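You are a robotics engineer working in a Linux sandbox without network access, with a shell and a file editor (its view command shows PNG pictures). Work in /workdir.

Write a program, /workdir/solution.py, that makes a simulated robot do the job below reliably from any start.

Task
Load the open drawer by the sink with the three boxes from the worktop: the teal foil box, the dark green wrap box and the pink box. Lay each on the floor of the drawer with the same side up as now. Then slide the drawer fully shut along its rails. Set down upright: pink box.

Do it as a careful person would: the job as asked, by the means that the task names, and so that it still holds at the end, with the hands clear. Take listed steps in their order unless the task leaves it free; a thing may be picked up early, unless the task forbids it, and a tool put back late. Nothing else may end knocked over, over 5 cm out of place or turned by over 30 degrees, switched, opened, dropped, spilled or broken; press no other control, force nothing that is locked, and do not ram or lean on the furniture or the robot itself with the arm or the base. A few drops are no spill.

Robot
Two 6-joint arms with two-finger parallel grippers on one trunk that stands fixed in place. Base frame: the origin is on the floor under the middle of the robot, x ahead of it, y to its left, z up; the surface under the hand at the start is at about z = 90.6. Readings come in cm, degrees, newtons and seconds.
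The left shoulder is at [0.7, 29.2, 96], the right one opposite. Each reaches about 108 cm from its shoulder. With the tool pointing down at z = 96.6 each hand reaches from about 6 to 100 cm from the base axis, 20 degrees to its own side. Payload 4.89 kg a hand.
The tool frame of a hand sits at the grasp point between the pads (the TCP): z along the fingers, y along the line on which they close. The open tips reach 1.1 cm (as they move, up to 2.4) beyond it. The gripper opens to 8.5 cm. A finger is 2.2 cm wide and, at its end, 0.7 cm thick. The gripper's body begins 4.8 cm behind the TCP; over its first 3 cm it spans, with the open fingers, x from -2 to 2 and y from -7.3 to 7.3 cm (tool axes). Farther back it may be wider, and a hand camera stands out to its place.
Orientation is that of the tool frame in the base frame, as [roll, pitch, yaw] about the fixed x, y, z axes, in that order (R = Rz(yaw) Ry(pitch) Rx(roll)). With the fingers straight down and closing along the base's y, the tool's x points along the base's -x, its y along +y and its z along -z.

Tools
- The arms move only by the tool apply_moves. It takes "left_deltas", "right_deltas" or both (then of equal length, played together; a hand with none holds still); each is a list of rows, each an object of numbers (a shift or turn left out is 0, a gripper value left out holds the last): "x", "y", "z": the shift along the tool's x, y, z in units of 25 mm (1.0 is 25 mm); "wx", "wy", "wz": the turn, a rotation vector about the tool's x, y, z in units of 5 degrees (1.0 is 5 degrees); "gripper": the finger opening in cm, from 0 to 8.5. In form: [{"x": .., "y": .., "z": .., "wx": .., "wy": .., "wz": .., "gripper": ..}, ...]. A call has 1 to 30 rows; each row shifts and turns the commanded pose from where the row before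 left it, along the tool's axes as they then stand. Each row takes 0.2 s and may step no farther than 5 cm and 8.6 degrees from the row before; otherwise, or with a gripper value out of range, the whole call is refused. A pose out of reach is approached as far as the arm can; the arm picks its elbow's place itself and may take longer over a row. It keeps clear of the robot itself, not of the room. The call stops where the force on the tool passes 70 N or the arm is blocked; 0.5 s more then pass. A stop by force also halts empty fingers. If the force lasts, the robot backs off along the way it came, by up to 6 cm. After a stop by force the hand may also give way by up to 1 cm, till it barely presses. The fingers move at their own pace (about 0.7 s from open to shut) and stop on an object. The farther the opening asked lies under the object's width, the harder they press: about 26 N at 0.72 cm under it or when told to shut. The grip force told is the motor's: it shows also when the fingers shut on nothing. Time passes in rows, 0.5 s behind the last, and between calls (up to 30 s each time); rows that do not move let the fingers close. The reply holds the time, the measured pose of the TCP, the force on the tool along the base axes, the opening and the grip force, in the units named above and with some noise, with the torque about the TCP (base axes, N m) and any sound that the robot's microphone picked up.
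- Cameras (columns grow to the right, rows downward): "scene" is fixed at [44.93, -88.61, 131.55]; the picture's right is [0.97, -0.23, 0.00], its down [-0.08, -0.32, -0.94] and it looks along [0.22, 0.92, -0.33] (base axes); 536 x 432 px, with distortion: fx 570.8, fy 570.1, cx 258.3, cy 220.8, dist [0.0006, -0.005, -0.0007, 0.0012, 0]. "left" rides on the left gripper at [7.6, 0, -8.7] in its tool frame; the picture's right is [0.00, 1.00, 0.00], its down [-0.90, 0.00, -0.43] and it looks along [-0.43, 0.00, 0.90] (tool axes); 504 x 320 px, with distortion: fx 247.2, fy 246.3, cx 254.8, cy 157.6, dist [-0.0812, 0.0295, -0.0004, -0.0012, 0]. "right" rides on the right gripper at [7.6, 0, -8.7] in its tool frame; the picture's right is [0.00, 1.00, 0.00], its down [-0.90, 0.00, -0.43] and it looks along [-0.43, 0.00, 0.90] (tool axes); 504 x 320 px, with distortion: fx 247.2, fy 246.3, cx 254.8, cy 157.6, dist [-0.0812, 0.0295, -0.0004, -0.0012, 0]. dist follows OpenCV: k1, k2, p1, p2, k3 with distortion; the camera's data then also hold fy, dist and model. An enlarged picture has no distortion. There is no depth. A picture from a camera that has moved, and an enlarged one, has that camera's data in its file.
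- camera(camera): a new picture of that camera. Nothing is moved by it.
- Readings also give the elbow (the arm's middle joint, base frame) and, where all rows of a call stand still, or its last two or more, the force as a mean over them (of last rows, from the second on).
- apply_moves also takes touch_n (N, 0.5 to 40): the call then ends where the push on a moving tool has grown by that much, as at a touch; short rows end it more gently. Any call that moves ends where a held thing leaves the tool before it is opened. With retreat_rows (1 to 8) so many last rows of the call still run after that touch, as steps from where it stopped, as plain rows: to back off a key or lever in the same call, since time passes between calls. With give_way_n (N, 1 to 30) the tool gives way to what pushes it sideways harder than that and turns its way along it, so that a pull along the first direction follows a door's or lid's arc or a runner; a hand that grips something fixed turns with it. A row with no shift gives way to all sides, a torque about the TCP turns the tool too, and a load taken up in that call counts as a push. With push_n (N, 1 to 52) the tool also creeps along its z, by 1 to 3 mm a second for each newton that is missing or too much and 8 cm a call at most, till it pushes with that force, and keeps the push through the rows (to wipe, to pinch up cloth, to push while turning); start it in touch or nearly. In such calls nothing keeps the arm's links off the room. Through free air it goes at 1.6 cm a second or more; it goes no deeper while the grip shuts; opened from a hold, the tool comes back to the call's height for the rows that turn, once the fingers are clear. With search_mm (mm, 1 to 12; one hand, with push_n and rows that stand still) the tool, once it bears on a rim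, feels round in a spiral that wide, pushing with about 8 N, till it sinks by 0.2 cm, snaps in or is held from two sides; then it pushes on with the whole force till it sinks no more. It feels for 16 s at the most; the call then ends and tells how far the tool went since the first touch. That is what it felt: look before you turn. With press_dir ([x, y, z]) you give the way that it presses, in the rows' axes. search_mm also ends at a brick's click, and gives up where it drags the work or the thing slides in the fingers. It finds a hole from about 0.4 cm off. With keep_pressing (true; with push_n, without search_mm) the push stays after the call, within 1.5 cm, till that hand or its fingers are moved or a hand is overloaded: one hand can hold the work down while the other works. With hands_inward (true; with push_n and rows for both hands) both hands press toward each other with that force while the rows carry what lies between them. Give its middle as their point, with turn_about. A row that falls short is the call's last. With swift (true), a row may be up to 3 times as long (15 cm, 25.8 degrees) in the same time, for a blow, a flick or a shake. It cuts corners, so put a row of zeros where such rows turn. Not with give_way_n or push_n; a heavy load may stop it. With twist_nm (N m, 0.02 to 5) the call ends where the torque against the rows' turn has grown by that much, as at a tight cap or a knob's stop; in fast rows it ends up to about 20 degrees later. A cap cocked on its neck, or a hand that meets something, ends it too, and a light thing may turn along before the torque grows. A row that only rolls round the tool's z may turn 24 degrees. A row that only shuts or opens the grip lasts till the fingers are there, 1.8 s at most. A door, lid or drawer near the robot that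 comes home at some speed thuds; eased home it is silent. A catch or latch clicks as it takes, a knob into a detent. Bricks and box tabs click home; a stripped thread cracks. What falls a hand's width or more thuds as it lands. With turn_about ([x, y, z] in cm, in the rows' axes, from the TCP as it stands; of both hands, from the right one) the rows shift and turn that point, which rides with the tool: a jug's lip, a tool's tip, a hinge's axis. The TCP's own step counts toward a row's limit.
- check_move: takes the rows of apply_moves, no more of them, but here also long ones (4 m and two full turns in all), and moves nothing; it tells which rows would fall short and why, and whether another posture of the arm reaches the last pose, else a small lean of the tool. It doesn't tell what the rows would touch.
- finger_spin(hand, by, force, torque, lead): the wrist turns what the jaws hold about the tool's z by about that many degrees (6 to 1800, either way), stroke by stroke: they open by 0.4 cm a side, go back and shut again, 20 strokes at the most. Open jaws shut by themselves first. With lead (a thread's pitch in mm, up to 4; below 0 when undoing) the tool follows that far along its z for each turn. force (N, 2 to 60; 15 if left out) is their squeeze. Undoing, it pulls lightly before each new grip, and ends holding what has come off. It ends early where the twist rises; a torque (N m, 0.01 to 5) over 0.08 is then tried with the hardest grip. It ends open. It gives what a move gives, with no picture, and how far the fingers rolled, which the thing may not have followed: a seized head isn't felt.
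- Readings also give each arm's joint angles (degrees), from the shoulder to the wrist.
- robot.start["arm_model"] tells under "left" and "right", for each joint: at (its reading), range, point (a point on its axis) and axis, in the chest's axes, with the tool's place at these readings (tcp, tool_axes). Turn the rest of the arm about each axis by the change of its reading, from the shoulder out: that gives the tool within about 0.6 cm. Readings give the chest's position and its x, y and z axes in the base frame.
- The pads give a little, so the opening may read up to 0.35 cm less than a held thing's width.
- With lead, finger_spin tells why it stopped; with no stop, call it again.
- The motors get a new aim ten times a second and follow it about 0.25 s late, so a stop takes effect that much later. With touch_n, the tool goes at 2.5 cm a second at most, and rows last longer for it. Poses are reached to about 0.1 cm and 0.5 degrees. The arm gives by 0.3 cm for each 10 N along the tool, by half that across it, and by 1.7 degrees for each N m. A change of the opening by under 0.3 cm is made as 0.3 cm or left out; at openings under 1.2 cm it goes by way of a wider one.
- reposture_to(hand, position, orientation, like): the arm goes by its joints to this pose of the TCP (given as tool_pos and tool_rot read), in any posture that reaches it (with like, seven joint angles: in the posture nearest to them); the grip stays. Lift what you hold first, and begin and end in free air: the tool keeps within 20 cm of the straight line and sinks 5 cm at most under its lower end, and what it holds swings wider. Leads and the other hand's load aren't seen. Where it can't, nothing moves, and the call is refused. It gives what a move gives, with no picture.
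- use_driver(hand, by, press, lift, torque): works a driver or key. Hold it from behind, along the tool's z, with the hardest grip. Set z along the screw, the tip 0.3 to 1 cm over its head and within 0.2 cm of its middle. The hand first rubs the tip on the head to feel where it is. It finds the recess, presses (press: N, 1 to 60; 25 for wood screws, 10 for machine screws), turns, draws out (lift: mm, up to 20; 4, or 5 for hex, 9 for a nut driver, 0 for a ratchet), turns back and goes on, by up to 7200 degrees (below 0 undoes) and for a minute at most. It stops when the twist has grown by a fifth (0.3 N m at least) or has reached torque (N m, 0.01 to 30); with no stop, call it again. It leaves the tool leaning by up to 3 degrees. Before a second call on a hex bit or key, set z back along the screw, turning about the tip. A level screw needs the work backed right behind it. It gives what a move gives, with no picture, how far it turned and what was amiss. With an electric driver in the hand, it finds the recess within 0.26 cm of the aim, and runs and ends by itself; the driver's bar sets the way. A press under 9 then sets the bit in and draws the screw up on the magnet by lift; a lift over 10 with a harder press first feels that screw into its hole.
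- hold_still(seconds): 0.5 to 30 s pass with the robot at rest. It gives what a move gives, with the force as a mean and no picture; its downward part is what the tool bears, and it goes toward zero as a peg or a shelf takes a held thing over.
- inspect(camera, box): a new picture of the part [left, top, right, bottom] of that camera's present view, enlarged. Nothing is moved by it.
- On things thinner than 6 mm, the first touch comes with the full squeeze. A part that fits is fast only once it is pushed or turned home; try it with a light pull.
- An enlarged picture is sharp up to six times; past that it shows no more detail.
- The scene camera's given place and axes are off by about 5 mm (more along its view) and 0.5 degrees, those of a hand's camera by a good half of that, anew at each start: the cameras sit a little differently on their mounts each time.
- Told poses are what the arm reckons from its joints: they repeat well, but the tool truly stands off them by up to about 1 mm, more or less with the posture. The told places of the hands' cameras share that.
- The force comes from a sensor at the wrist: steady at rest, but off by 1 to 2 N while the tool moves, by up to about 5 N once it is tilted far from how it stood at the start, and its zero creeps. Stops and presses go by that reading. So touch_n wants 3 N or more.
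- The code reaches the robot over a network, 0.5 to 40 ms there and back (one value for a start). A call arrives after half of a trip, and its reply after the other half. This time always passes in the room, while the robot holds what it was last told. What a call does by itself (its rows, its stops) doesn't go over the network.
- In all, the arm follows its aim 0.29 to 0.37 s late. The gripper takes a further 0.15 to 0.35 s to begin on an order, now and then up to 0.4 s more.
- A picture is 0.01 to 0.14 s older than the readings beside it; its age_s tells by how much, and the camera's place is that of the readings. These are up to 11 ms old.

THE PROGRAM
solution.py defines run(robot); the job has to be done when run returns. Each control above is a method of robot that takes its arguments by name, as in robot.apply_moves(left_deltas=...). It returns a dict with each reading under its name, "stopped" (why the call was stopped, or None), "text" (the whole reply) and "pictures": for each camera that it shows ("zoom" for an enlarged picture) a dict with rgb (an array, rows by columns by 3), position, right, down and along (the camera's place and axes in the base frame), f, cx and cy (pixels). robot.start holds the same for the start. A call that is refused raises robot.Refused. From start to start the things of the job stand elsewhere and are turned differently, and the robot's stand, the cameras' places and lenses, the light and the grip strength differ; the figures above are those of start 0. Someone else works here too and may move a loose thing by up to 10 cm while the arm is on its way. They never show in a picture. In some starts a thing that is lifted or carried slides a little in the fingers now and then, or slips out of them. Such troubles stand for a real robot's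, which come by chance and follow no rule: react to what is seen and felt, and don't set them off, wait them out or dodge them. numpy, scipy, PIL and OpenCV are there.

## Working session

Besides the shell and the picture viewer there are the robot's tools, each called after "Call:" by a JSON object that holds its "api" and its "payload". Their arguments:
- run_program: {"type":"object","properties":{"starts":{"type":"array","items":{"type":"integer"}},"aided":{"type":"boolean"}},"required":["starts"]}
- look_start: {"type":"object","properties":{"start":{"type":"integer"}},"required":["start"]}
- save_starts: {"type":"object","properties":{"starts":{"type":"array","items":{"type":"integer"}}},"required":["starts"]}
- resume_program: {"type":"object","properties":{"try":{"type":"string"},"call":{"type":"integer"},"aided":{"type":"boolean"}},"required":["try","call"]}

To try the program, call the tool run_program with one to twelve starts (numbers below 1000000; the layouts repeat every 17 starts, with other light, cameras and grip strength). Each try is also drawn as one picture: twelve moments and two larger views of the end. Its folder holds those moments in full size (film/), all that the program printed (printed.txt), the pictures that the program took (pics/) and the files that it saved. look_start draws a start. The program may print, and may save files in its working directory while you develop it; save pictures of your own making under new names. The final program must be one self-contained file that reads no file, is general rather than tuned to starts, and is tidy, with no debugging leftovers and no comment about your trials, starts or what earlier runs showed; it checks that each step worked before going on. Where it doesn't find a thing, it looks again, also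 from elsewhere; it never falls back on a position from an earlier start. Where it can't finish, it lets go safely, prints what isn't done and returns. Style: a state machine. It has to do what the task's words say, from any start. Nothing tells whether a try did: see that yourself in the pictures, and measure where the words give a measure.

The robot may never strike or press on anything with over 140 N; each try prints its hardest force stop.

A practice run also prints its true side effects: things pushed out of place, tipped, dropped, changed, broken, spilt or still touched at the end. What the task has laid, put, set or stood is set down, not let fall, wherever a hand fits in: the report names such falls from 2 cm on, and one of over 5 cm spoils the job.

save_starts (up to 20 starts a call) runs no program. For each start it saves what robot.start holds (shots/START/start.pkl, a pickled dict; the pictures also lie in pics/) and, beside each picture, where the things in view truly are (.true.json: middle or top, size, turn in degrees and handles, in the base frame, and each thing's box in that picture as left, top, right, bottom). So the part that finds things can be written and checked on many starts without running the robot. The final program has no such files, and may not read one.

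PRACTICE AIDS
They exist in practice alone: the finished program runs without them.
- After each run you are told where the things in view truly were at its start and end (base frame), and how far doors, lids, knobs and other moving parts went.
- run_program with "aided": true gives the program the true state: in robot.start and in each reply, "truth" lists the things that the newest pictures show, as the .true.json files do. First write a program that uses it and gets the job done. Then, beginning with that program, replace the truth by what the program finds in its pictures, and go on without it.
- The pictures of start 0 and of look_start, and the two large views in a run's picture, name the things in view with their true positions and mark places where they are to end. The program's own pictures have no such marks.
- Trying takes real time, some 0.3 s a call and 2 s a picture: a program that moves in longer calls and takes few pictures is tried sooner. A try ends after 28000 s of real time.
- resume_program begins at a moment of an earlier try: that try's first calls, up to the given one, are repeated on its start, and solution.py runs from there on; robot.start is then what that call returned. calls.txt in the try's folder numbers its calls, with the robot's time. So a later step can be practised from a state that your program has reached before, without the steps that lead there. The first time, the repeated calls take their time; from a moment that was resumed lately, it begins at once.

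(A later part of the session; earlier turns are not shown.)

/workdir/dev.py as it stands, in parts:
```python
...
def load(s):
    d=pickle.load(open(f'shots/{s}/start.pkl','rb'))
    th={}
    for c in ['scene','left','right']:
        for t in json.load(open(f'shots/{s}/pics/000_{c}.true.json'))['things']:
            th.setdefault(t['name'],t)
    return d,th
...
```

```bash
cd /workdir && ls && cat parts/a_head.py parts/b_view.py
```

```text
build.py
col.py
col2.py
core.py
dev.py
logm.py
mont.py
ov.py
parts
pics
runs
shots
solution.py
start0
summ.py
t_box.py
t_dim.py
t_dr.py
tri.py
v
"""Load the three boxes into the open drawer and slide the drawer shut.

The right hand does the work; the left hand only holds its camera as a second eye.
Things are found by fitting their shapes to the pictures. Lengths are in cm.
"""
import itertools
from dataclasses import dataclass, field

import cv2
import numpy as np
from scipy.optimize import least_squares
from scipy.spatial.transform import Rotation

UP = np.array([0.0, 0.0, 1.0])

# Length, width and height of the boxes, in the order in which they are loaded.
BOX_SIZES = {
    "foil box": np.array([31.0, 5.0, 5.0]),
    "wrap box": np.array([31.0, 5.0, 5.0]),
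    "pink box": np.array([16.0, 6.0, 8.0]),
}

# The drawer's shape in its own frame: origin in the middle of its floor, x out along
# the rails, y across, z up.
INNER_FRONT, INNER_SIDE = 20.0, 15.0
OUTER_SIDE, RIM, UNDERSIDE = 16.05, 9.9, -0.6
PANEL_BACK, PANEL_FACE, PANEL_SIDE, PANEL_TOP = 21.1, 23.1, 19.1, 13.6
WORKTOP_UNDERSIDE, WORKTOP = 15.2, 18.2
USUAL_EDGE = -13.5
TOLD_WORKTOP_Z = 90.6


def turn(axis, degrees):
    return Rotation.from_euler(axis, degrees, degrees=True).as_matrix()


def ramp(value, low, high):
    return np.clip((value - low) / (high - low), 0.0, 1.0)


def wrap(degrees, period=360.0):
    return (degrees + period / 2) % period - period / 2


def bearing(vector):
    return float(np.degrees(np.arctan2(vector[1], vector[0])))


@dataclass
class Pose:
    """A place and a set of axes (the matrix's columns)."""
    place: np.ndarray
    axes: np.ndarray

    def out(self, local):
        return np.asarray(local, float) @ self.axes.T + self.place

    def into(self, points):
        return (np.asarray(points, float) - self.place) @ self.axes

    def carry(self, local):
        return Pose(self.out(local.place), self.axes @ local.axes)

    def relative(self, other):
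        return Pose(self.into(other.place), self.axes.T @ other.axes)

    def nudged(self, step):
        """Moved along and turned about (degrees) its own axes."""
        return self.carry(Pose(step[:3], Rotation.from_rotvec(step[3:6], degrees=True).as_matrix()))

    def shifted(self, shift):
        return Pose(self.place + shift, self.axes)

    @property
    def yaw(self):
        return bearing(self.axes[:, 0])


# ---------------------------------------------------------------- pictures

class View:
    """One undistorted picture with its camera's pose and its colour maps."""
    BORDER = 14

    def __init__(self, name, picture, mounts):
        self.name, self.mounts = name, mounts
        self.told = Pose(np.array(picture["position"], float), Rotation.from_matrix(
            np.column_stack([picture["right"], picture["down"], picture["along"]])).as_matrix())
        self.focal = np.array([picture["f"], picture.get("fy", picture["f"])], float)
        self.centre = np.array([picture["cx"], picture["cy"]], float) + self.BORDER
        raw = np.asarray(picture["rgb"], np.float32)
        self.size = np.array(raw.shape[1::-1]) + 2 * self.BORDER
        lens = np.diag([*self.focal, 1.0])
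        padded = lens.copy()
        lens[:2, 2], padded[:2, 2] = self.centre - self.BORDER, self.centre
        x, y = cv2.initUndistortRectifyMap(lens, np.array(picture.get("dist", np.zeros(5)), float),
                                           None, padded, tuple(map(int, self.size)), cv2.CV_32FC1)
        self.seen = ((x >= 0) & (x <= raw.shape[1] - 1)
                     & (y >= 0) & (y <= raw.shape[0] - 1)).astype(np.float32)
        self.rgb = cv2.GaussianBlur(cv2.remap(raw, x, y, cv2.INTER_LINEAR,
                                              borderMode=cv2.BORDER_REPLICATE), (0, 0), 0.7)
        self.maps = self._colour_maps()

    def _colour_maps(self):
        """How much each pixel looks like each material, from 0 to 1."""
        light = self.rgb.mean(axis=2)
        spread = (light + 18) * (285 - light) / 200
        chroma = (self.rgb[..., [0, 2]] - self.rgb[..., 1:2]) / spread[..., None]
        pale = chroma[(light > np.percentile(light, 45)) & (light < 235)][::5]
        grey = np.array([0.17, -0.17], np.float32)
        for radius in (0.17, 0.13, 0.11):
            near = pale[np.linalg.norm(pale - grey, axis=1) < radius]
            if len(near) > 1500:
                grey = np.median(near, axis=0)
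        red, blue = np.moveaxis(chroma - grey, 2, 0)
        tint = red + 0.45 * blue
        lit = ramp(light, 14, 28)
        greenish = ramp(-tint, 0.16, 0.32) * lit
        yellowish = ramp(-blue / np.maximum(-tint, 0.1), 0.0, 0.16)
        maps = {
            "foil box": greenish * (1 - yellowish),
            "wrap box": greenish * yellowish,
            "pink box": ramp(tint, 0.2, 0.36) * ramp(blue, -0.12, -0.04) * lit,
            "wood": ramp(-blue, 0.06, 0.22) * (1 - ramp(np.abs(tint - 0.03), 0.15, 0.25)) * lit,
            "light": np.log(light + 20),
            "dark": 1 - ramp(light, 35, 55),
        }
        return {name: values.astype(np.float32) for name, values in maps.items()}

    @property
    def pose(self):
        return self.told.nudged(self.mounts[self.name])

    def project(self, points, pose=None):
        local = (pose or self.pose).into(points)
        return local[..., :2] / np.maximum(local[..., 2:], 0.5) * self.focal + self.centre

    def on_level(self, pixels, z):
        """Where the rays through these pixels meet the level plane at z."""
        pose = self.pose
        flat = (np.asarray(pixels, float) - self.centre) / self.focal
        rays = np.concatenate([flat, np.ones_like(flat[..., :1])], axis=-1) @ pose.axes.T
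        return pose.place + rays * (z - pose.place[2]) / np.minimum(rays[..., 2:], -0.05)

    def find_edges(self, points, tangents, inner, material, reach, contrast):
        """Look across predicted edges for the place where a material ends.

        `inner` are points on the material's side. Gives the points whose edge was found,
        the pixels of those edges, their normals, and how many points were in the picture.
        """
        pixels = self.project(points)
        along = self.project(points + 0.1 * tangents) - pixels
        along /= np.linalg.norm(along, axis=1, keepdims=True) + 1e-9
        normals = along[:, ::-1] * [1, -1]
        normals *= np.where(np.sum(normals * (pixels - self.project(inner)), 1) < 0, -1, 1)[:, None]
        offsets = np.arange(-reach - 4, reach + 4.1, 0.5)
        lines = pixels[:, None] + offsets[None, :, None] * normals[:, None]

        def profile(image):
            return sum(sample(image, lines + k * along[:, None]) for k in (-1.5, 0, 1.5)) / 3

        seen, amount, colour = profile(self.seen) > 0.99, profile(self.maps[material]), profile(self.rgb)
        step = (amount[:, :-8] - amount[:, 8:]) * (seen[:, :-8] & seen[:, 8:])
        near = np.exp(-0.5 * (offsets[4:-4] / reach) ** 2) * (np.abs(offsets[4:-4]) <= reach)
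        best = np.argmax(step * near, axis=1)
        rows = np.arange(len(points))
        window = best[:, None] + 4 + np.arange(-3, 4)
        change = colour[rows[:, None], window + 1] - colour[rows[:, None], window - 1]
        jump = colour[rows, best + 8] - colour[rows, best]
        slope = np.maximum(np.sum(change * jump[:, None], axis=2), 0)
        weight = np.maximum(slope - 0.5 * slope.max(axis=1, keepdims=True), 0) + 1e-9
        shift = np.sum(weight * offsets[window], axis=1) / weight.sum(axis=1)
        in_picture = seen[:, len(offsets) // 2] & (self.pose.into(points)[:, 2] > 1.5)
        found = in_picture & (step[rows, best] > contrast)
        return found, (pixels + shift[:, None] * normals)[found], normals[found], int(in_picture.sum())


def sample(image, pixels):
    """The image's values at an (n, m, 2) array of pixels; zero outside of it."""
    return cv2.remap(image, np.clip(pixels, -9, 9000).astype(np.float32), None, cv2.INTER_LINEAR)


def edge_points(view, frame, edges, spacing=5.0):
    """Points along (start, end, inward) edges of a frame, evenly spread in the picture."""
    parts = []
    fine = np.linspace(0, 1, 41)[:, None]
    for start, end, inward in edges:
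        start, end = np.array(start, float), np.array(end, float)
        pixels = np.clip(view.project(frame.out(start + fine * (end - start))), -5, view.size + 5)
        run = np.append(0, np.cumsum(np.linalg.norm(np.diff(pixels, axis=0), axis=1) + 1e-6))
        count = int(np.clip(run[-1] / spacing, 2, 24))
        share = np.interp((np.arange(count) + 0.5) / count * run[-1], run, fine[:, 0])
        local = start + share[:, None] * (end - start)
        tangent = (end - start) / np.linalg.norm(end - start)
        parts.append(np.stack([local, np.tile(tangent, (count, 1)), local + 0.2 * np.array(inward)]))
    local, tangents, inner = np.concatenate(parts, axis=1)
    return local, tangents @ frame.axes.T, frame.out(inner)


def climb(score, guesses, spread, rng, rounds=14, keep=24, brood=14):
    """The best parameters near these guesses, by a shrinking random search."""
    scores = score(guesses)
    for k in range(rounds):
        best = np.argsort(-scores)[:keep]
        young = np.repeat(guesses[best], brood, axis=0)
        young += rng.normal(size=young.shape) * spread * 0.82 ** k
        guesses, scores = np.vstack([guesses[best], young]), np.append(scores[best], score(young))
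    return guesses[np.argmax(scores)], float(scores.max())
```

```bash
cd /workdir && cat parts/c_drawer.py parts/d_box.py
```

```text
# ---------------------------------------------------------------- the drawer

@dataclass
class Drawer:
    pose: Pose
    edge: float = USUAL_EDGE    # x of the worktop's front edge in the drawer's frame

    @property
    def worktop_z(self):
        return self.pose.place[2] + WORKTOP


def find_drawer(views, rng):
    """A rough pose: a wooden rectangle with a bright panel at one end, or None."""
    def grid(xs, ys, z):
        return np.array([[x, y, z] for x in xs for y in ys], float)

    along, across = np.linspace(-8, 17, 7), np.linspace(-14, 14, 7)
    flank = np.array([-21, -18, 18, 21])
    template = [("wood", 1.0, grid(np.linspace(-11, 18, 7), across, RIM)),
                ("wood", -0.6, grid(along, flank, RIM)),
                ("wood", -0.3, grid([-16, -19], across, WORKTOP)),
                ("wood", -0.3, grid([22.2, 26, 29], across, PANEL_TOP)),
                ("light", 0.25, grid([22.2], across * 1.2, PANEL_TOP)),
                ("light", 0.25, grid([-16], across * 1.2, WORKTOP)),
                ("light", -0.5, grid([25, 30, 33], across * 1.2, PANEL_TOP))]
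    floor = TOLD_WORKTOP_Z - WORKTOP

    def score(guesses):
        axes = Rotation.from_euler("z", guesses[:, 2:], degrees=True).as_matrix()
        places = np.column_stack([guesses[:, :2], np.full(len(guesses), floor)])
        total = np.zeros(len(guesses))
        for material, weight, local in template:
            points = places[:, None] + local @ axes.transpose(0, 2, 1)
            amount, seen = 0.0, 1.0
            for view in views:
                pixels = view.project(points)
                usual = 0.0 if material == "wood" else np.median(view.maps[material])
                amount += sample((view.maps[material] - usual) * view.seen, pixels).sum(axis=1)
                seen += np.maximum(sample(view.seen, pixels), 0.5).sum(axis=1)
            total += weight * amount / seen
        return total

    spots = np.vstack([view.on_level(np.argwhere(view.maps["wood"] * view.seen > 0.8)[:, ::-1], floor + RIM)
                       for view in views])
    if len(spots) < 2000:
        return None
    guesses = np.column_stack([spots[rng.integers(len(spots), size=5000), :2], rng.uniform(0, 360, 5000)])
    best, quality = climb(score, guesses, np.array([3.0, 3.0, 8.0]), rng, keep=40)
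    return Drawer(Pose(np.array([best[0], best[1], floor]), turn("z", best[2]))) if quality > 0.45 else None


def drawer_edges(drawer, eye):
    """The drawer's clear edges from this eye: (material, follows the worktop, edges)."""
    eye = drawer.pose.into(eye)
    walls = []
    for side in (-1, 1):
        z = RIM if side * eye[1] < OUTER_SIDE else UNDERSIDE
        walls.append(((drawer.edge + 5, side * OUTER_SIDE, z), (16, side * OUTER_SIDE, z), (0, -side, 0)))
    panel = [((x, -PANEL_SIDE + 1, PANEL_TOP), (x, PANEL_SIDE - 1, PANEL_TOP), (inward, 0, 0))
             for x, inward in ((PANEL_BACK, 1), (PANEL_FACE, -1))]
    panel += [((PANEL_BACK + 0.5, y, PANEL_TOP), (PANEL_FACE - 0.5, y, PANEL_TOP), (0, -np.sign(y), 0))
              for y in (-PANEL_SIDE, PANEL_SIDE)]
    z = WORKTOP_UNDERSIDE if eye[0] > drawer.edge else WORKTOP
    brink = [((drawer.edge, -11, z), (drawer.edge, 11, z), (1, 0, 0))]
    return [("wood", False, walls), ("light", False, panel), ("wood", True, brink)]


def fit_drawer(drawer, views, mounts, reaches=(12, 6, 3, 2)):
    """Fit the drawer's edges in all views, and with them the cameras' true mounts.

    Gives the drawer and the share of the edges looked for that lie where it puts them.
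    """
    names = sorted({view.name for view in views})
    slack = np.array([0.3, 0.3, 0.3, 0.3, 0.3, 0.3])
    for reach in reaches:
        marks, sought = [], 0
        for view in views:
            for material, on_worktop, edges in drawer_edges(drawer, view.pose.place):
                local, tangents, inner = edge_points(view, drawer.pose, edges)
                found, pixels, normals, count = view.find_edges(
                    drawer.pose.out(local), tangents, inner, material, reach, 0.2)
                marks.append((view, on_worktop, local[found], pixels, normals))
                sought += count

        def unpack(x):
            moved = Drawer(drawer.pose.nudged(np.array([*x[:3], 0, 0, x[3]])), drawer.edge + x[4])
            return moved, dict(zip(names, x[5:].reshape(-1, 6)))

        def misses(x):
            moved, mount = unpack(x)
            eyes = {id(view): view.told.nudged(mount[view.name]) for view in views}
            return np.concatenate([np.sum(normals * (view.project(
                moved.pose.out(local + [x[4] * on_worktop, 0, 0]), eyes[id(view)]) - pixels), axis=1)
                for view, on_worktop, local, pixels, normals in marks])

        def residuals(x):
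            height = unpack(x)[0].worktop_z - TOLD_WORKTOP_Z
            return np.concatenate([0.5 * soften(misses(x), reach / 3), x[:5] / 10, [height / 1.5],
                                   (x[5:].reshape(-1, 6) / slack).ravel()])

        x = least_squares(residuals, np.concatenate([np.zeros(5), *(mounts[n] for n in names)]), max_nfev=12).x
        share = np.sum(np.abs(misses(x)) < 1.2) / max(sought, 1)
        drawer, mount = unpack(x)
        mounts.update(mount)
    return drawer, share


def soften(misses, scale):
    """Residuals under which far outliers lose their pull."""
    return misses / np.sqrt(1 + (misses / scale) ** 2)


# ---------------------------------------------------------------- the boxes

def cuboid_edges():
    """A unit cuboid's edges as (start, end, normal of one face, normal of the other)."""
    edges = []
    for axis, first, second in itertools.product(range(3), (-1, 1), (-1, 1)):
        one, other = first * np.eye(3)[(axis + 1) % 3], second * np.eye(3)[(axis + 2) % 3]
        along = np.cross(one, other)
        edges.append((one + other - along, one + other + along, one, other))
    return np.array(edges)


CUBOID = cuboid_edges()
CORNERS = np.array(list(itertools.product((-1, 1), repeat=3)), float)

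# How far a box may be from its first guess: along its x, y, z and about them.
RESTING = np.array([5.0, 5.0, 0.08, 0.2, 0.2, 15.0])
GRIPPED = np.array([4.0, 0.15, 1.5, 0.7, 8.0, 1.0])
ADRIFT = np.array([5.0, 3.0, 3.0, 15.0, 15.0, 15.0])


class Silhouette:
    """Rates poses of a box by how well its outline covers its colour in one view."""

    def __init__(self, view, name):
        self.view, self.half = view, BOX_SIZES[name] / 2
        colour = cv2.morphologyEx(view.maps[name], cv2.MORPH_CLOSE, np.ones((5, 5))) * view.seen
        hiding = np.maximum.reduce([view.maps[other] for other in (*BOX_SIZES, "dark")] + [colour])
        self.mass = float(colour.sum())
        self.sums = np.cumsum(np.dstack([colour, (1 - hiding) * view.seen]), axis=1, dtype=np.float32)

    def cover(self, places, axes):
        """The colour and the bare background inside each outline, summed round its border."""
        view, eye = self.view, self.view.pose
        towards = np.einsum("ni,nij->nj", eye.place - places, axes)
        faces = [towards @ CUBOID[:, k].T > np.abs(CUBOID[:, k]) @ self.half for k in (2, 3)]
        sense = faces[1].astype(float) - faces[0]
        ends = [eye.into(places[:, None] + (CUBOID[:, k] * self.half) @ axes.transpose(0, 2, 1)) for k in (0, 1)]
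        low, high = np.zeros_like(sense), np.ones_like(sense)
        for row, sign in ((0, 1), (view.size[1] - 1, -1)):
            start, end = (sign * (p[..., 1] * view.focal[1] + p[..., 2] * (view.centre[1] - row)) for p in ends)
            cut = start / np.where(start == end, 1e-9, start - end)
            low = np.where(start < 0, np.maximum(low, np.where(end < 0, 1, cut)), low)
            high = np.where(end < 0, np.minimum(high, np.where(start < 0, 0, cut)), high)
        first, last = (p[..., :2] / np.maximum(p[..., 2:], 0.05) * view.focal + view.centre for p in
                       (ends[0] + t[..., None] * (ends[1] - ends[0]) for t in (low, high)))
        pixels = first[:, :, None] + (np.arange(10)[:, None] + 0.5) / 10 * (last - first)[:, :, None]
        pixels[..., 0] = np.clip(pixels[..., 0], 0, view.size[0] - 1)
        values = sample(self.sums, pixels.reshape(len(places), -1, 2)).reshape(len(places), 12, 10, 2)
        rise = sense * (high > low) * (last - first)[..., 1]
        return np.maximum(np.einsum("ne,nec->cn", rise, values.mean(axis=2)), 0)

    def rate(self, places, axes):
        colour, bare = self.cover(places, axes)
        return colour / (self.mass + 0.6 * bare + 60)


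def search_box(shapes, guesses, spread, rng, rounds=16):
    """The best pose near guesses of (x, y, z, roll, pitch, yaw), and its rating."""
    def poses(rows):
        return rows[:, :3], Rotation.from_euler("xyz", rows[:, 3:], degrees=True).as_matrix()

    best, rating = climb(lambda rows: sum(shape.rate(*poses(rows)) for shape in shapes),
                         guesses, np.array(spread, float), rng, rounds)
    places, axes = poses(best[None])
    return Pose(places[0], axes[0]), rating


def scatter_guesses(shapes, name, z, roll, pitch, rng, count=1500):
    """Guesses on a level, wherever the box's colour shows."""
    spots = []
    for shape in shapes:
        pixels = np.argwhere(shape.view.maps[name] * shape.view.seen > 0.6)[:, ::-1]
        if len(pixels) > 30:
            spots.append(shape.view.on_level(pixels[rng.integers(len(pixels), size=count // len(shapes))], z))
    if not spots:
        return None
    spots = np.vstack(spots)
    spots[:, :2] += rng.normal(size=(len(spots), 2)) * 1.5
    return np.column_stack([spots[:, :2], np.tile([z, roll, pitch], (len(spots), 1)),
                            rng.uniform(0, 360, len(spots))])


def outline_edges(name, pose, eye):
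    """The box's outline from this eye, without the lower edges along pale labels."""
    half, towards = BOX_SIZES[name] / 2, pose.into(eye)
    edges = []
    for start, end, one, other in CUBOID:
        shown = [towards @ normal > np.abs(normal) @ half for normal in (one, other)]
        if shown[0] == shown[1]:
            continue
        start, end, inward = start * half, end * half, -(one + other)
        if name == "pink box" or start[2] > 0 or end[2] > 0:
            edges.append((start, end, inward))
        elif start[1] == end[1]:
            edges += [(start, start + 0.17 * (end - start), inward), (end, end + 0.17 * (start - end), inward)]
    return edges


def fit_box(name, guess, views, slack, reaches=(6, 3, 2)):
    """Fit the box's outline to the edges in all views.

    Gives the pose, the share of its outline that was found, and the doubt in its six numbers.
    """
    step = np.zeros(6)
    for reach in reaches:
        pose, marks, sought = guess.nudged(step), [], 0
        for view in views:
            edges = outline_edges(name, pose, view.pose.place)
            if not edges:
                continue
            nearness = np.clip(30 / np.linalg.norm(view.pose.place - pose.place), 1, 3)
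            local, tangents, inner = edge_points(view, pose, edges, spacing=4 * nearness)
            found, pixels, normals, count = view.find_edges(
                pose.out(local), tangents, inner, name, round(reach * nearness), 0.3)
            marks.append((view, view.pose, local[found], pixels, normals / nearness))
            sought += count

        def misses(x):
            moved = guess.nudged(x)
            return np.concatenate([np.sum(normals * (view.project(moved.out(local), eye) - pixels), axis=1)
                                   for view, eye, local, pixels, normals in marks])

        fit = least_squares(lambda x: np.append(0.7 * soften(misses(x), reach / 3), x / slack), step, max_nfev=15)
        step = fit.x
    share = np.sum(np.abs(misses(step)) < 1.3) / max(sought, 1)
    return guess.nudged(step), share, np.sqrt(np.diag(np.linalg.inv(fit.jac.T @ fit.jac)))
```

```bash
cd /workdir && cat solution.py dev.py logm.py build.py t_dr.py t_box.py
```

```text
import numpy as np, pickle, time
from scipy.spatial.transform import Rotation as Rot
U=np.array([-1,1,0])/2**.5; V=np.array([1,1,0])/2**.5; Z=np.array([0,0,1.])
def down(az,lean=0):
    a=np.radians(az); x=np.array([np.cos(a),np.sin(a),0]); z=-Z
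    R=np.c_[x,np.cross(z,x),z]
    return R@Rot.from_euler('y',lean,degrees=True).as_matrix()
class B:
    def __init__(s,robot): s.r=robot; s.last=robot.start; s.log=[robot.start]
    def pose(s,h): return np.array(s.last[h+'_tool_pos']),Rot.from_euler('xyz',s.last[h+'_tool_rot'],degrees=True).as_matrix()
    def rows(s,h,p1,R1,step=4,ang=8,grip=None):
        p0,R0=s.pose(h)
        w=Rot.from_matrix(R0.T@R1).as_rotvec(degrees=True)
        n=max(1,int(np.ceil(max(np.linalg.norm(p1-p0)/step,np.linalg.norm(w)/ang))))
        rows=[]
        for i in range(n):
            R=R0@Rot.from_rotvec(w*i/n,degrees=True).as_matrix()
            d=R.T@(p1-p0)/n/2.5
            rows.append(dict(zip(['x','y','z','wx','wy','wz'],map(float,[*d,*(w/n/5)]))))
        if grip is not None: rows[0]['gripper']=grip
        return rows
    def note(s,r,tag):
        s.last={**s.last,**r}; s.log.append(dict(r,tag=tag))
        l=s.last
        print('---',tag,l['time'],l['right_tool_pos'],l['right_tool_rot'],'F',l['right_force'],'T',l['right_torque'],l['right_finger_gap'],l['right_finger_force'],r['stopped'],[k for k in r if 'sound' in k or 'hear' in k],[(t['name'][:4],t['centre'],t.get('yaw'),t.get('tilt'),t.get('now')) for t in r.get('truth',[]) if t['name'] in s.watch])
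        return r
    watch=[]
    def go(s,h,p,R,tag='',step=4,grip=None,**k):
        rows=s.rows(h,np.array(p,float),R,step=step,grip=grip)+([] if k else [{'x':0.}]*2)
        while rows:
            r=s.note(s.r.apply_moves(**{h+'_deltas':rows[:30]},**k),tag); rows=rows[30:]
            if r['stopped']: break
        return r
    def grip(s,h,g,tag=''):
        return s.note(s.r.apply_moves(**{h+'_deltas':[{'gripper':g}]}),tag)
    def cam(s,c,tag): s.log.append(dict(s.r.camera(camera=c),tag=tag))
    def zoom(s,c,box,tag): s.log.append(dict(s.r.inspect(camera=c,box=box),tag=tag))
    def eye(s,h,pos,target,off=14):
        d=target-pos; az=np.degrees(np.arctan2(-d[1],-d[0])); t=np.degrees(np.arctan2(np.hypot(*d[:2]),-d[2]))
        R=down(az,-(t-off)); s.go(h,pos-R@[7.6,0,-8.7],R,'eye')
    def T(s,n): return [t for t in s.last['truth'] if t['name']==n][0]
def run(robot):
    b=B(robot)
    T={t['name']:t for t in robot.start['truth']}
    c=np.array(T['wrap cabinet drawer inside']['top']); c0=c*[1,1,0]
    try:
        E=c0+U*27+V*30+Z*120
        b.eye('left',E,c0+U*3+Z*86); b.cam('left','L drawer'); b.zoom('left',[130,10,400,220],'L drawer z')
        b.go('right',c0+U*2+Z*114,down(135,12),'drawer a'); b.cam('right','R a')
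        b.zoom('right',[120,0,270,100],'z1');b.zoom('right',[260,0,410,100],'z2');b.zoom('right',[160,170,350,280],'z3')
        b.go('right',c0+U*3+Z*114,down(225,12),'drawer b'); b.cam('right','R b')
        b.go('right',c0+U*8+Z*114,down(315,12),'drawer c'); b.cam('right','R c')
        b.go('right',c0+U*8+Z*114,down(225,12),'drawer c')
        f=np.array(T['foil box']['centre'])
        b.eye('left',E,f); b.cam('left','L top')
        b.eye('right',c0-U*8+V*5+Z*127,c0-U*28+V*5+Z*95,off=22); b.cam('right','R top')
        b.watch=['foil box']
        for h,off in[(14,7),(8,7),(5,7),(5,7),(5,7)]:
            t=b.T('foil box'); f=np.array(t['centre']); az=(t['yaw']+90-75)%180+75; R=down(az)
            b.go('right',f+R[:,0]*off+Z*h,R,'hover',grip=7.5); b.cam('right',f'R hover{h}')
        g=f+R[:,0]*off+Z*.6
        b.go('right',g,R,'foil c',step=1,touch_n=4); b.cam('right','R down'); b.cam('left','L down')
        b.grip('right',4.2,'shut')
        b.note(robot.hold_still(seconds=0.5),'still'); b.cam('right','R shut')
        b.go('right',g+Z*3,R,'lift',step=1)
        b.note(robot.hold_still(seconds=1),'still')
        b.note(robot.hold_still(seconds=5),'still'); b.cam('right','R lifted'); b.cam('left','L lifted')
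        b.go('right',g+Z*3+U*6,R,'out',step=3)
        b.go('right',c0+Z*97.5,R,'out',step=3)
        q=c0+U*(3.6+off)-V*7
        b.go('right',q+Z*97.5,down(135),'over',step=3)
        b.eye('left',E,c0+U*3+Z*90); b.cam('left','L over'); b.cam('right','R over');b.cam('scene','S over')
        b.zoom('left',[180,20,360,140],'L hand')
        b.go('right',q+Z*78,down(135),'in',step=2,touch_n=5); b.cam('left','L in'); b.cam('right','R in')
        b.go('right',q+Z*75,down(135),'down',step=.3,touch_n=4)
        b.grip('right',6.2,'open')
        b.go('right',q+Z*105,down(135),'up',step=3)
        b.go('right',c0+U*2+Z*114,down(135,12),'drawer a'); b.cam('right','R a')
        b.watch=['foil box','wrap cabinet drawer']
        h=np.array(T['wrap cabinet drawer']['handles'][0]); R=down(135,-18)
        b.go('right',h+U*5+Z*20,R,'pre',grip=0)
        b.go('right',h+U*5,R,'pre2');b.cam('right','R handle')
        b.go('right',h-U*1,R,'touch',step=.5,touch_n=3)
        b.go('right',h-U*20,R,'push',step=1)
        b.go('right',h-U*34,R,'push',step=1)
        b.go('right',h-U*41,R,'home',step=.3,touch_n=15); print(b.last['text'])
        b.go('right',h-U*30,R,'back');b.cam('right','R shut')
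        b.go('right',c0+Z*114,down(135,12),'drawer a'); b.cam('right','R a'); b.cam('left','L shut')
    finally:
        pickle.dump(b.log,open('log.pkl','wb'))
import json,pickle,numpy as np,cv2
def load(s):
    d=pickle.load(open(f'shots/{s}/start.pkl','rb'))
    th={}
    for c in ['scene','left','right']:
        for t in json.load(open(f'shots/{s}/pics/000_{c}.true.json'))['things']:
            th.setdefault(t['name'],t)
    return d,th
def proj(p,P):
    P=np.asarray(P,float).reshape(-1,3)-p['position']
    z=P@p['along']; x=P@p['right']/z; y=P@p['down']/z
    k1,k2,p1,p2,k3=p.get('dist',np.zeros(5))
    r2=x*x+y*y; k=1+k1*r2+k2*r2*r2+k3*r2**3
    xd=x*k+2*p1*x*y+p2*(r2+2*x*x); yd=y*k+p1*(r2+2*y*y)+2*p2*x*y
    return np.c_[p['f']*xd+p['cx'],p.get('fy',p['f'])*yd+p['cy']]
def ray(p,px):
    K=np.array([[p['f'],0,p['cx']],[0,p.get('fy',p['f']),p['cy']],[0,0,1]])
    n=cv2.undistortPoints(np.array(px,float).reshape(-1,1,2),K,np.array(p.get('dist',np.zeros(5)))).reshape(-1,2)
    return n[:,:1]*p['right']+n[:,1:]*p['down']+p['along']
U=np.array([-1,1,0])/2**.5; V=np.array([1,1,0])/2**.5; Z=np.array([0,0,1.])
np.set_printoptions(suppress=True,linewidth=200,precision=2)
NAMES={'foil box':'foil box','wrap box':'wrap box','pink box':'zip bags box'}
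def true_pose(t):
    yaw=t['yaw']+(90 if t['size'][1]>20 else 0)
    return np.array(t['centre']),yaw
def err(pose,t):
    c,yaw=true_pose(t); a=np.radians(yaw); d=pose.place-c
    return np.array([d@[np.cos(a),np.sin(a),0],d@[-np.sin(a),np.cos(a),0],d[2],(pose.yaw-yaw+90)%180-90])
import pickle,sys,cv2,numpy as np
def pics(run):
    L=pickle.load(open(run+'/log.pkl','rb')); out=[]
    for r in L[1:]:
        for c,p in r.get('pictures',{}).items(): out.append((r.get('tag',''),c,p,r))
    return out
def sheet(ims,path,cols=3,w=560):
    h=int(w*320/504); T=[]
    for tag,im in ims:
        s=min(w/im.shape[1],h/im.shape[0]); im=cv2.resize(im,None,fx=s,fy=s,interpolation=cv2.INTER_CUBIC)
        t=np.zeros((h,w,3),np.uint8); t[:im.shape[0],:im.shape[1]]=im[:h,:w]; cv2.putText(t,tag,(4,16),0,.55,(0,255,255),2); T.append(t)
    while len(T)%cols: T.append(np.zeros_like(T[0]))
    cv2.imwrite(path,np.vstack([np.hstack(T[i:i+cols]) for i in range(0,len(T),cols)]))
if __name__=='__main__':
    P=pics(sys.argv[1]); a,b=int(sys.argv[2]),int(sys.argv[3])
    sheet([(f'{i} {t}',p['rgb'][:,:,::-1].copy()) for i,(t,c,p,r) in enumerate(P) if a<=i<b],sys.argv[4])
    print(len(P))
import glob,sys
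src=''.join(open(f).read() for f in sorted(glob.glob('parts/[a-y]_*.py')))
open('core.py','w').write(src.rstrip()+'\n')
from dev import *
import core as S, time, sys
rng=np.random.default_rng(0)
for s in range(57):
    d,th=load(s); t0=time.time()
    m={c:np.zeros(6) for c in('left','right')}
    vs=[S.View(c,d['pictures'][c],m) for c in m]
    dr=S.find_drawer(vs,rng); c=np.array(th['wrap cabinet drawer inside']['top'])
    if dr is None: print(s,'none'); continue
    t1=time.time()
    e=dr.pose.place-c
    d2,sh=S.fit_drawer(dr,vs,m); e2=d2.pose.place-c
    print(s,np.round([e@U,e@V,dr.pose.yaw],1),np.round([e2@U,e2@V,e2[2],d2.pose.yaw,d2.edge,sh],2),f'{t1-t0:.1f} {time.time()-t1:.1f}')
from dev import *
import core as S, time, sys
rng=np.random.default_rng(0)
for s in range(0,57,2):
    d,th=load(s); t0=time.time()
    m={c:np.zeros(6) for c in('left','right')}
    vs=[S.View(c,d['pictures'][c],m) for c in m]
    dr=S.find_drawer(vs,rng); c=np.array(th['wrap cabinet drawer inside']['top'])
    d2,sh=S.fit_drawer(dr,vs,m); e2=d2.pose.place-c
    print(s,np.array([e2@U,e2@V,e2[2],d2.pose.yaw,d2.edge,sh]))
    for n in S.BOX_SIZES:
        t0=time.time()
        sh=[S.Silhouette(v,n) for v in vs]
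        g=S.scatter_guesses(sh,n,d2.worktop_z+S.BOX_SIZES[n][2]/2,0,0,rng)
        if g is None: print('   ',n,'none'); continue
        p,r=S.search_box(sh,g,[2,2,0,0,0,6],rng); t1=time.time()
        q,share,sd=S.fit_box(n,p,vs,S.RESTING)
        print('   ',n,err(p,th[NAMES[n]]),round(r,2),err(q,th[NAMES[n]]),round(share,2),sd[[0,1,5]],f'{t1-t0:.2f} {time.time()-t1:.2f}')
```

```bash
cd /workdir && python3 logm.py runs/003_start4 0 15 v/a.png && python3 logm.py runs/003_start4 15 31 v/b.png && cat summ.py && python3 -c "
from dev import *
d,th=load(0)
import pprint
pprint.pprint(d['arm_model']['right'],width=200)
for t in th.values(): print(t)
print([k for k in d])
"
```

```text
31
31
import json,pickle,sys,glob,os
ids=sys.argv[1:] or range(17)
for s in ids:
    d=pickle.load(open(f'shots/{s}/start.pkl','rb'))
    th={}
    for c in ['scene','left','right']:
        for t in json.load(open(f'shots/{s}/pics/000_{c}.true.json'))['things']:
            th.setdefault(t['name'],t)
    print('== ',s,'L',d['left_tool_pos'],d['left_tool_rot'],'R',d['right_tool_pos'],d['right_tool_rot'],'chest',d['chest position'],'cam',d['pictures']['scene']['position'], d['pictures']['scene']['rgb'].shape, d['pictures']['left']['rgb'].shape)
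    for n,t in sorted(th.items()):
        if n in('lemon end','carrot top','cucumber end'): continue
        print('   ',n,{k:v for k,v in t.items() if k not in('name','box','tilt','moves')})
{'at': [6.74, -2.25, 0.0, 82.09, 79.87, 89.93, 6.77],
 'axis': [[0.0, 0.0, 1.0], [-0.1174, 0.9931, 0.0], [0.0, 0.0, 0.0], [-0.1174, 0.9931, 0.0], [0.1174, -0.9931, 0.0], [-0.9931, -0.1174, -0.0004], [0.0003, 0.0012, -1.0]],
 'point': [[6.0, -42.0, 0.0], [4.38, -28.3, 0.0], [4.38, -28.3, 0.0], [4.26, -41.5, 42.47], [42.58, -36.97, 49.38], [41.09, -24.36, 49.38], [51.03, -23.17, 39.38]],
 'range': [[-170.0, 170.0], [-95.0, 112.0], [0.0, 0.0], [2.0, 164.0], [-66.0, 273.0], [-170.0, 170.0], [-175.0, 175.0]],
 'slides': [False, False, False, False, False, False, False],
 'tcp': [51.03, -23.16, 25.18],
 'tool_axes': [[-1.0, 0.0005, -0.0003], [0.0005, 1.0, 0.0012], [0.0003, 0.0012, -1.0]]}
{'name': 'foil box', 'centre': [82.8, -12.0, 93.9], 'size': [5.0, 31.0, 5.0], 'yaw': 135.0, 'tilt': 0, 'foot_top_z': [91.4, 96.4], 'box': [324, 228, 426, 331]}
{'name': 'wrap cabinet drawer inside', 'top': [55.7, -2.2, 73.2], 'size': [28.8, 38.8], 'yaw': -135.0}
{'name': 'wrap box', 'centre': [95.9, -6.6, 93.9], 'size': [5.0, 31.0, 5.0], 'yaw': 135.0, 'tilt': 0, 'foot_top_z': [91.4, 96.4], 'box': [393, 213, 475, 295]}
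{'name': 'zip bags box', 'centre': [62.9, -37.1, 95.4], 'size': [16.0, 6.0, 8.0], 'yaw': -28.0, 'tilt': 0, 'foot_top_z': [91.4, 99.4], 'box': [233, 317, 389, 429]}
{'name': 'wrap cabinet drawer', 'centre': [52.9, 0.6, 77.0], 'handles': [[37.2, 16.4, 78.8]], 'moves': 'slides', 'axis': [-0.71, 0.71, 0.0], 'now': 39.0, 'shut_open': [0.0, 40.0], 'box': [21, 242, 282, 417]}
{'name': 'lemon end', 'centre': [79.9, -27.4, 93.0], 'size': [3.0, 3.0, 1.8], 'yaw': 135.0, 'tilt': 0, 'foot_top_z': [92.1, 93.9], 'box': [398, 321, 421, 340]}
{'name': 'scrap bowl', 'centre': [81.4, -28.9, 93.5], 'size': [14.0, 13.6, 4.2], 'yaw': 135.0, 'tilt': 0, 'foot_top_z': [91.4, 95.6], 'box': [372, 292, 485, 361]}
{'name': 'carrot top', 'centre': [80.8, -30.9, 93.0], 'size': [3.0, 3.0, 1.8], 'yaw': 135.0, 'tilt': 0, 'foot_top_z': [92.1, 93.9], 'box': [419, 334, 440, 343]}
{'name': 'cucumber end', 'centre': [83.4, -28.4, 93.0], 'size': [3.0, 3.0, 1.8], 'yaw': 135.0, 'tilt': 0, 'foot_top_z': [92.1, 93.9], 'box': [426, 321, 448, 340]}
['stopped', 'text', 'time', 'left_tool_pos', 'left_tool_rot', 'left_force', 'left_torque', 'left_finger_gap', 'left_finger_force', 'left_joint angles', 'left_elbow', 'right_tool_pos', 'right_tool_rot', 'right_force', 'right_torque', 'right_finger_gap', 'right_finger_force', 'right_joint angles', 'right_elbow', 'chest position', 'chest axes', 'pictures', 'arm_model']
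```

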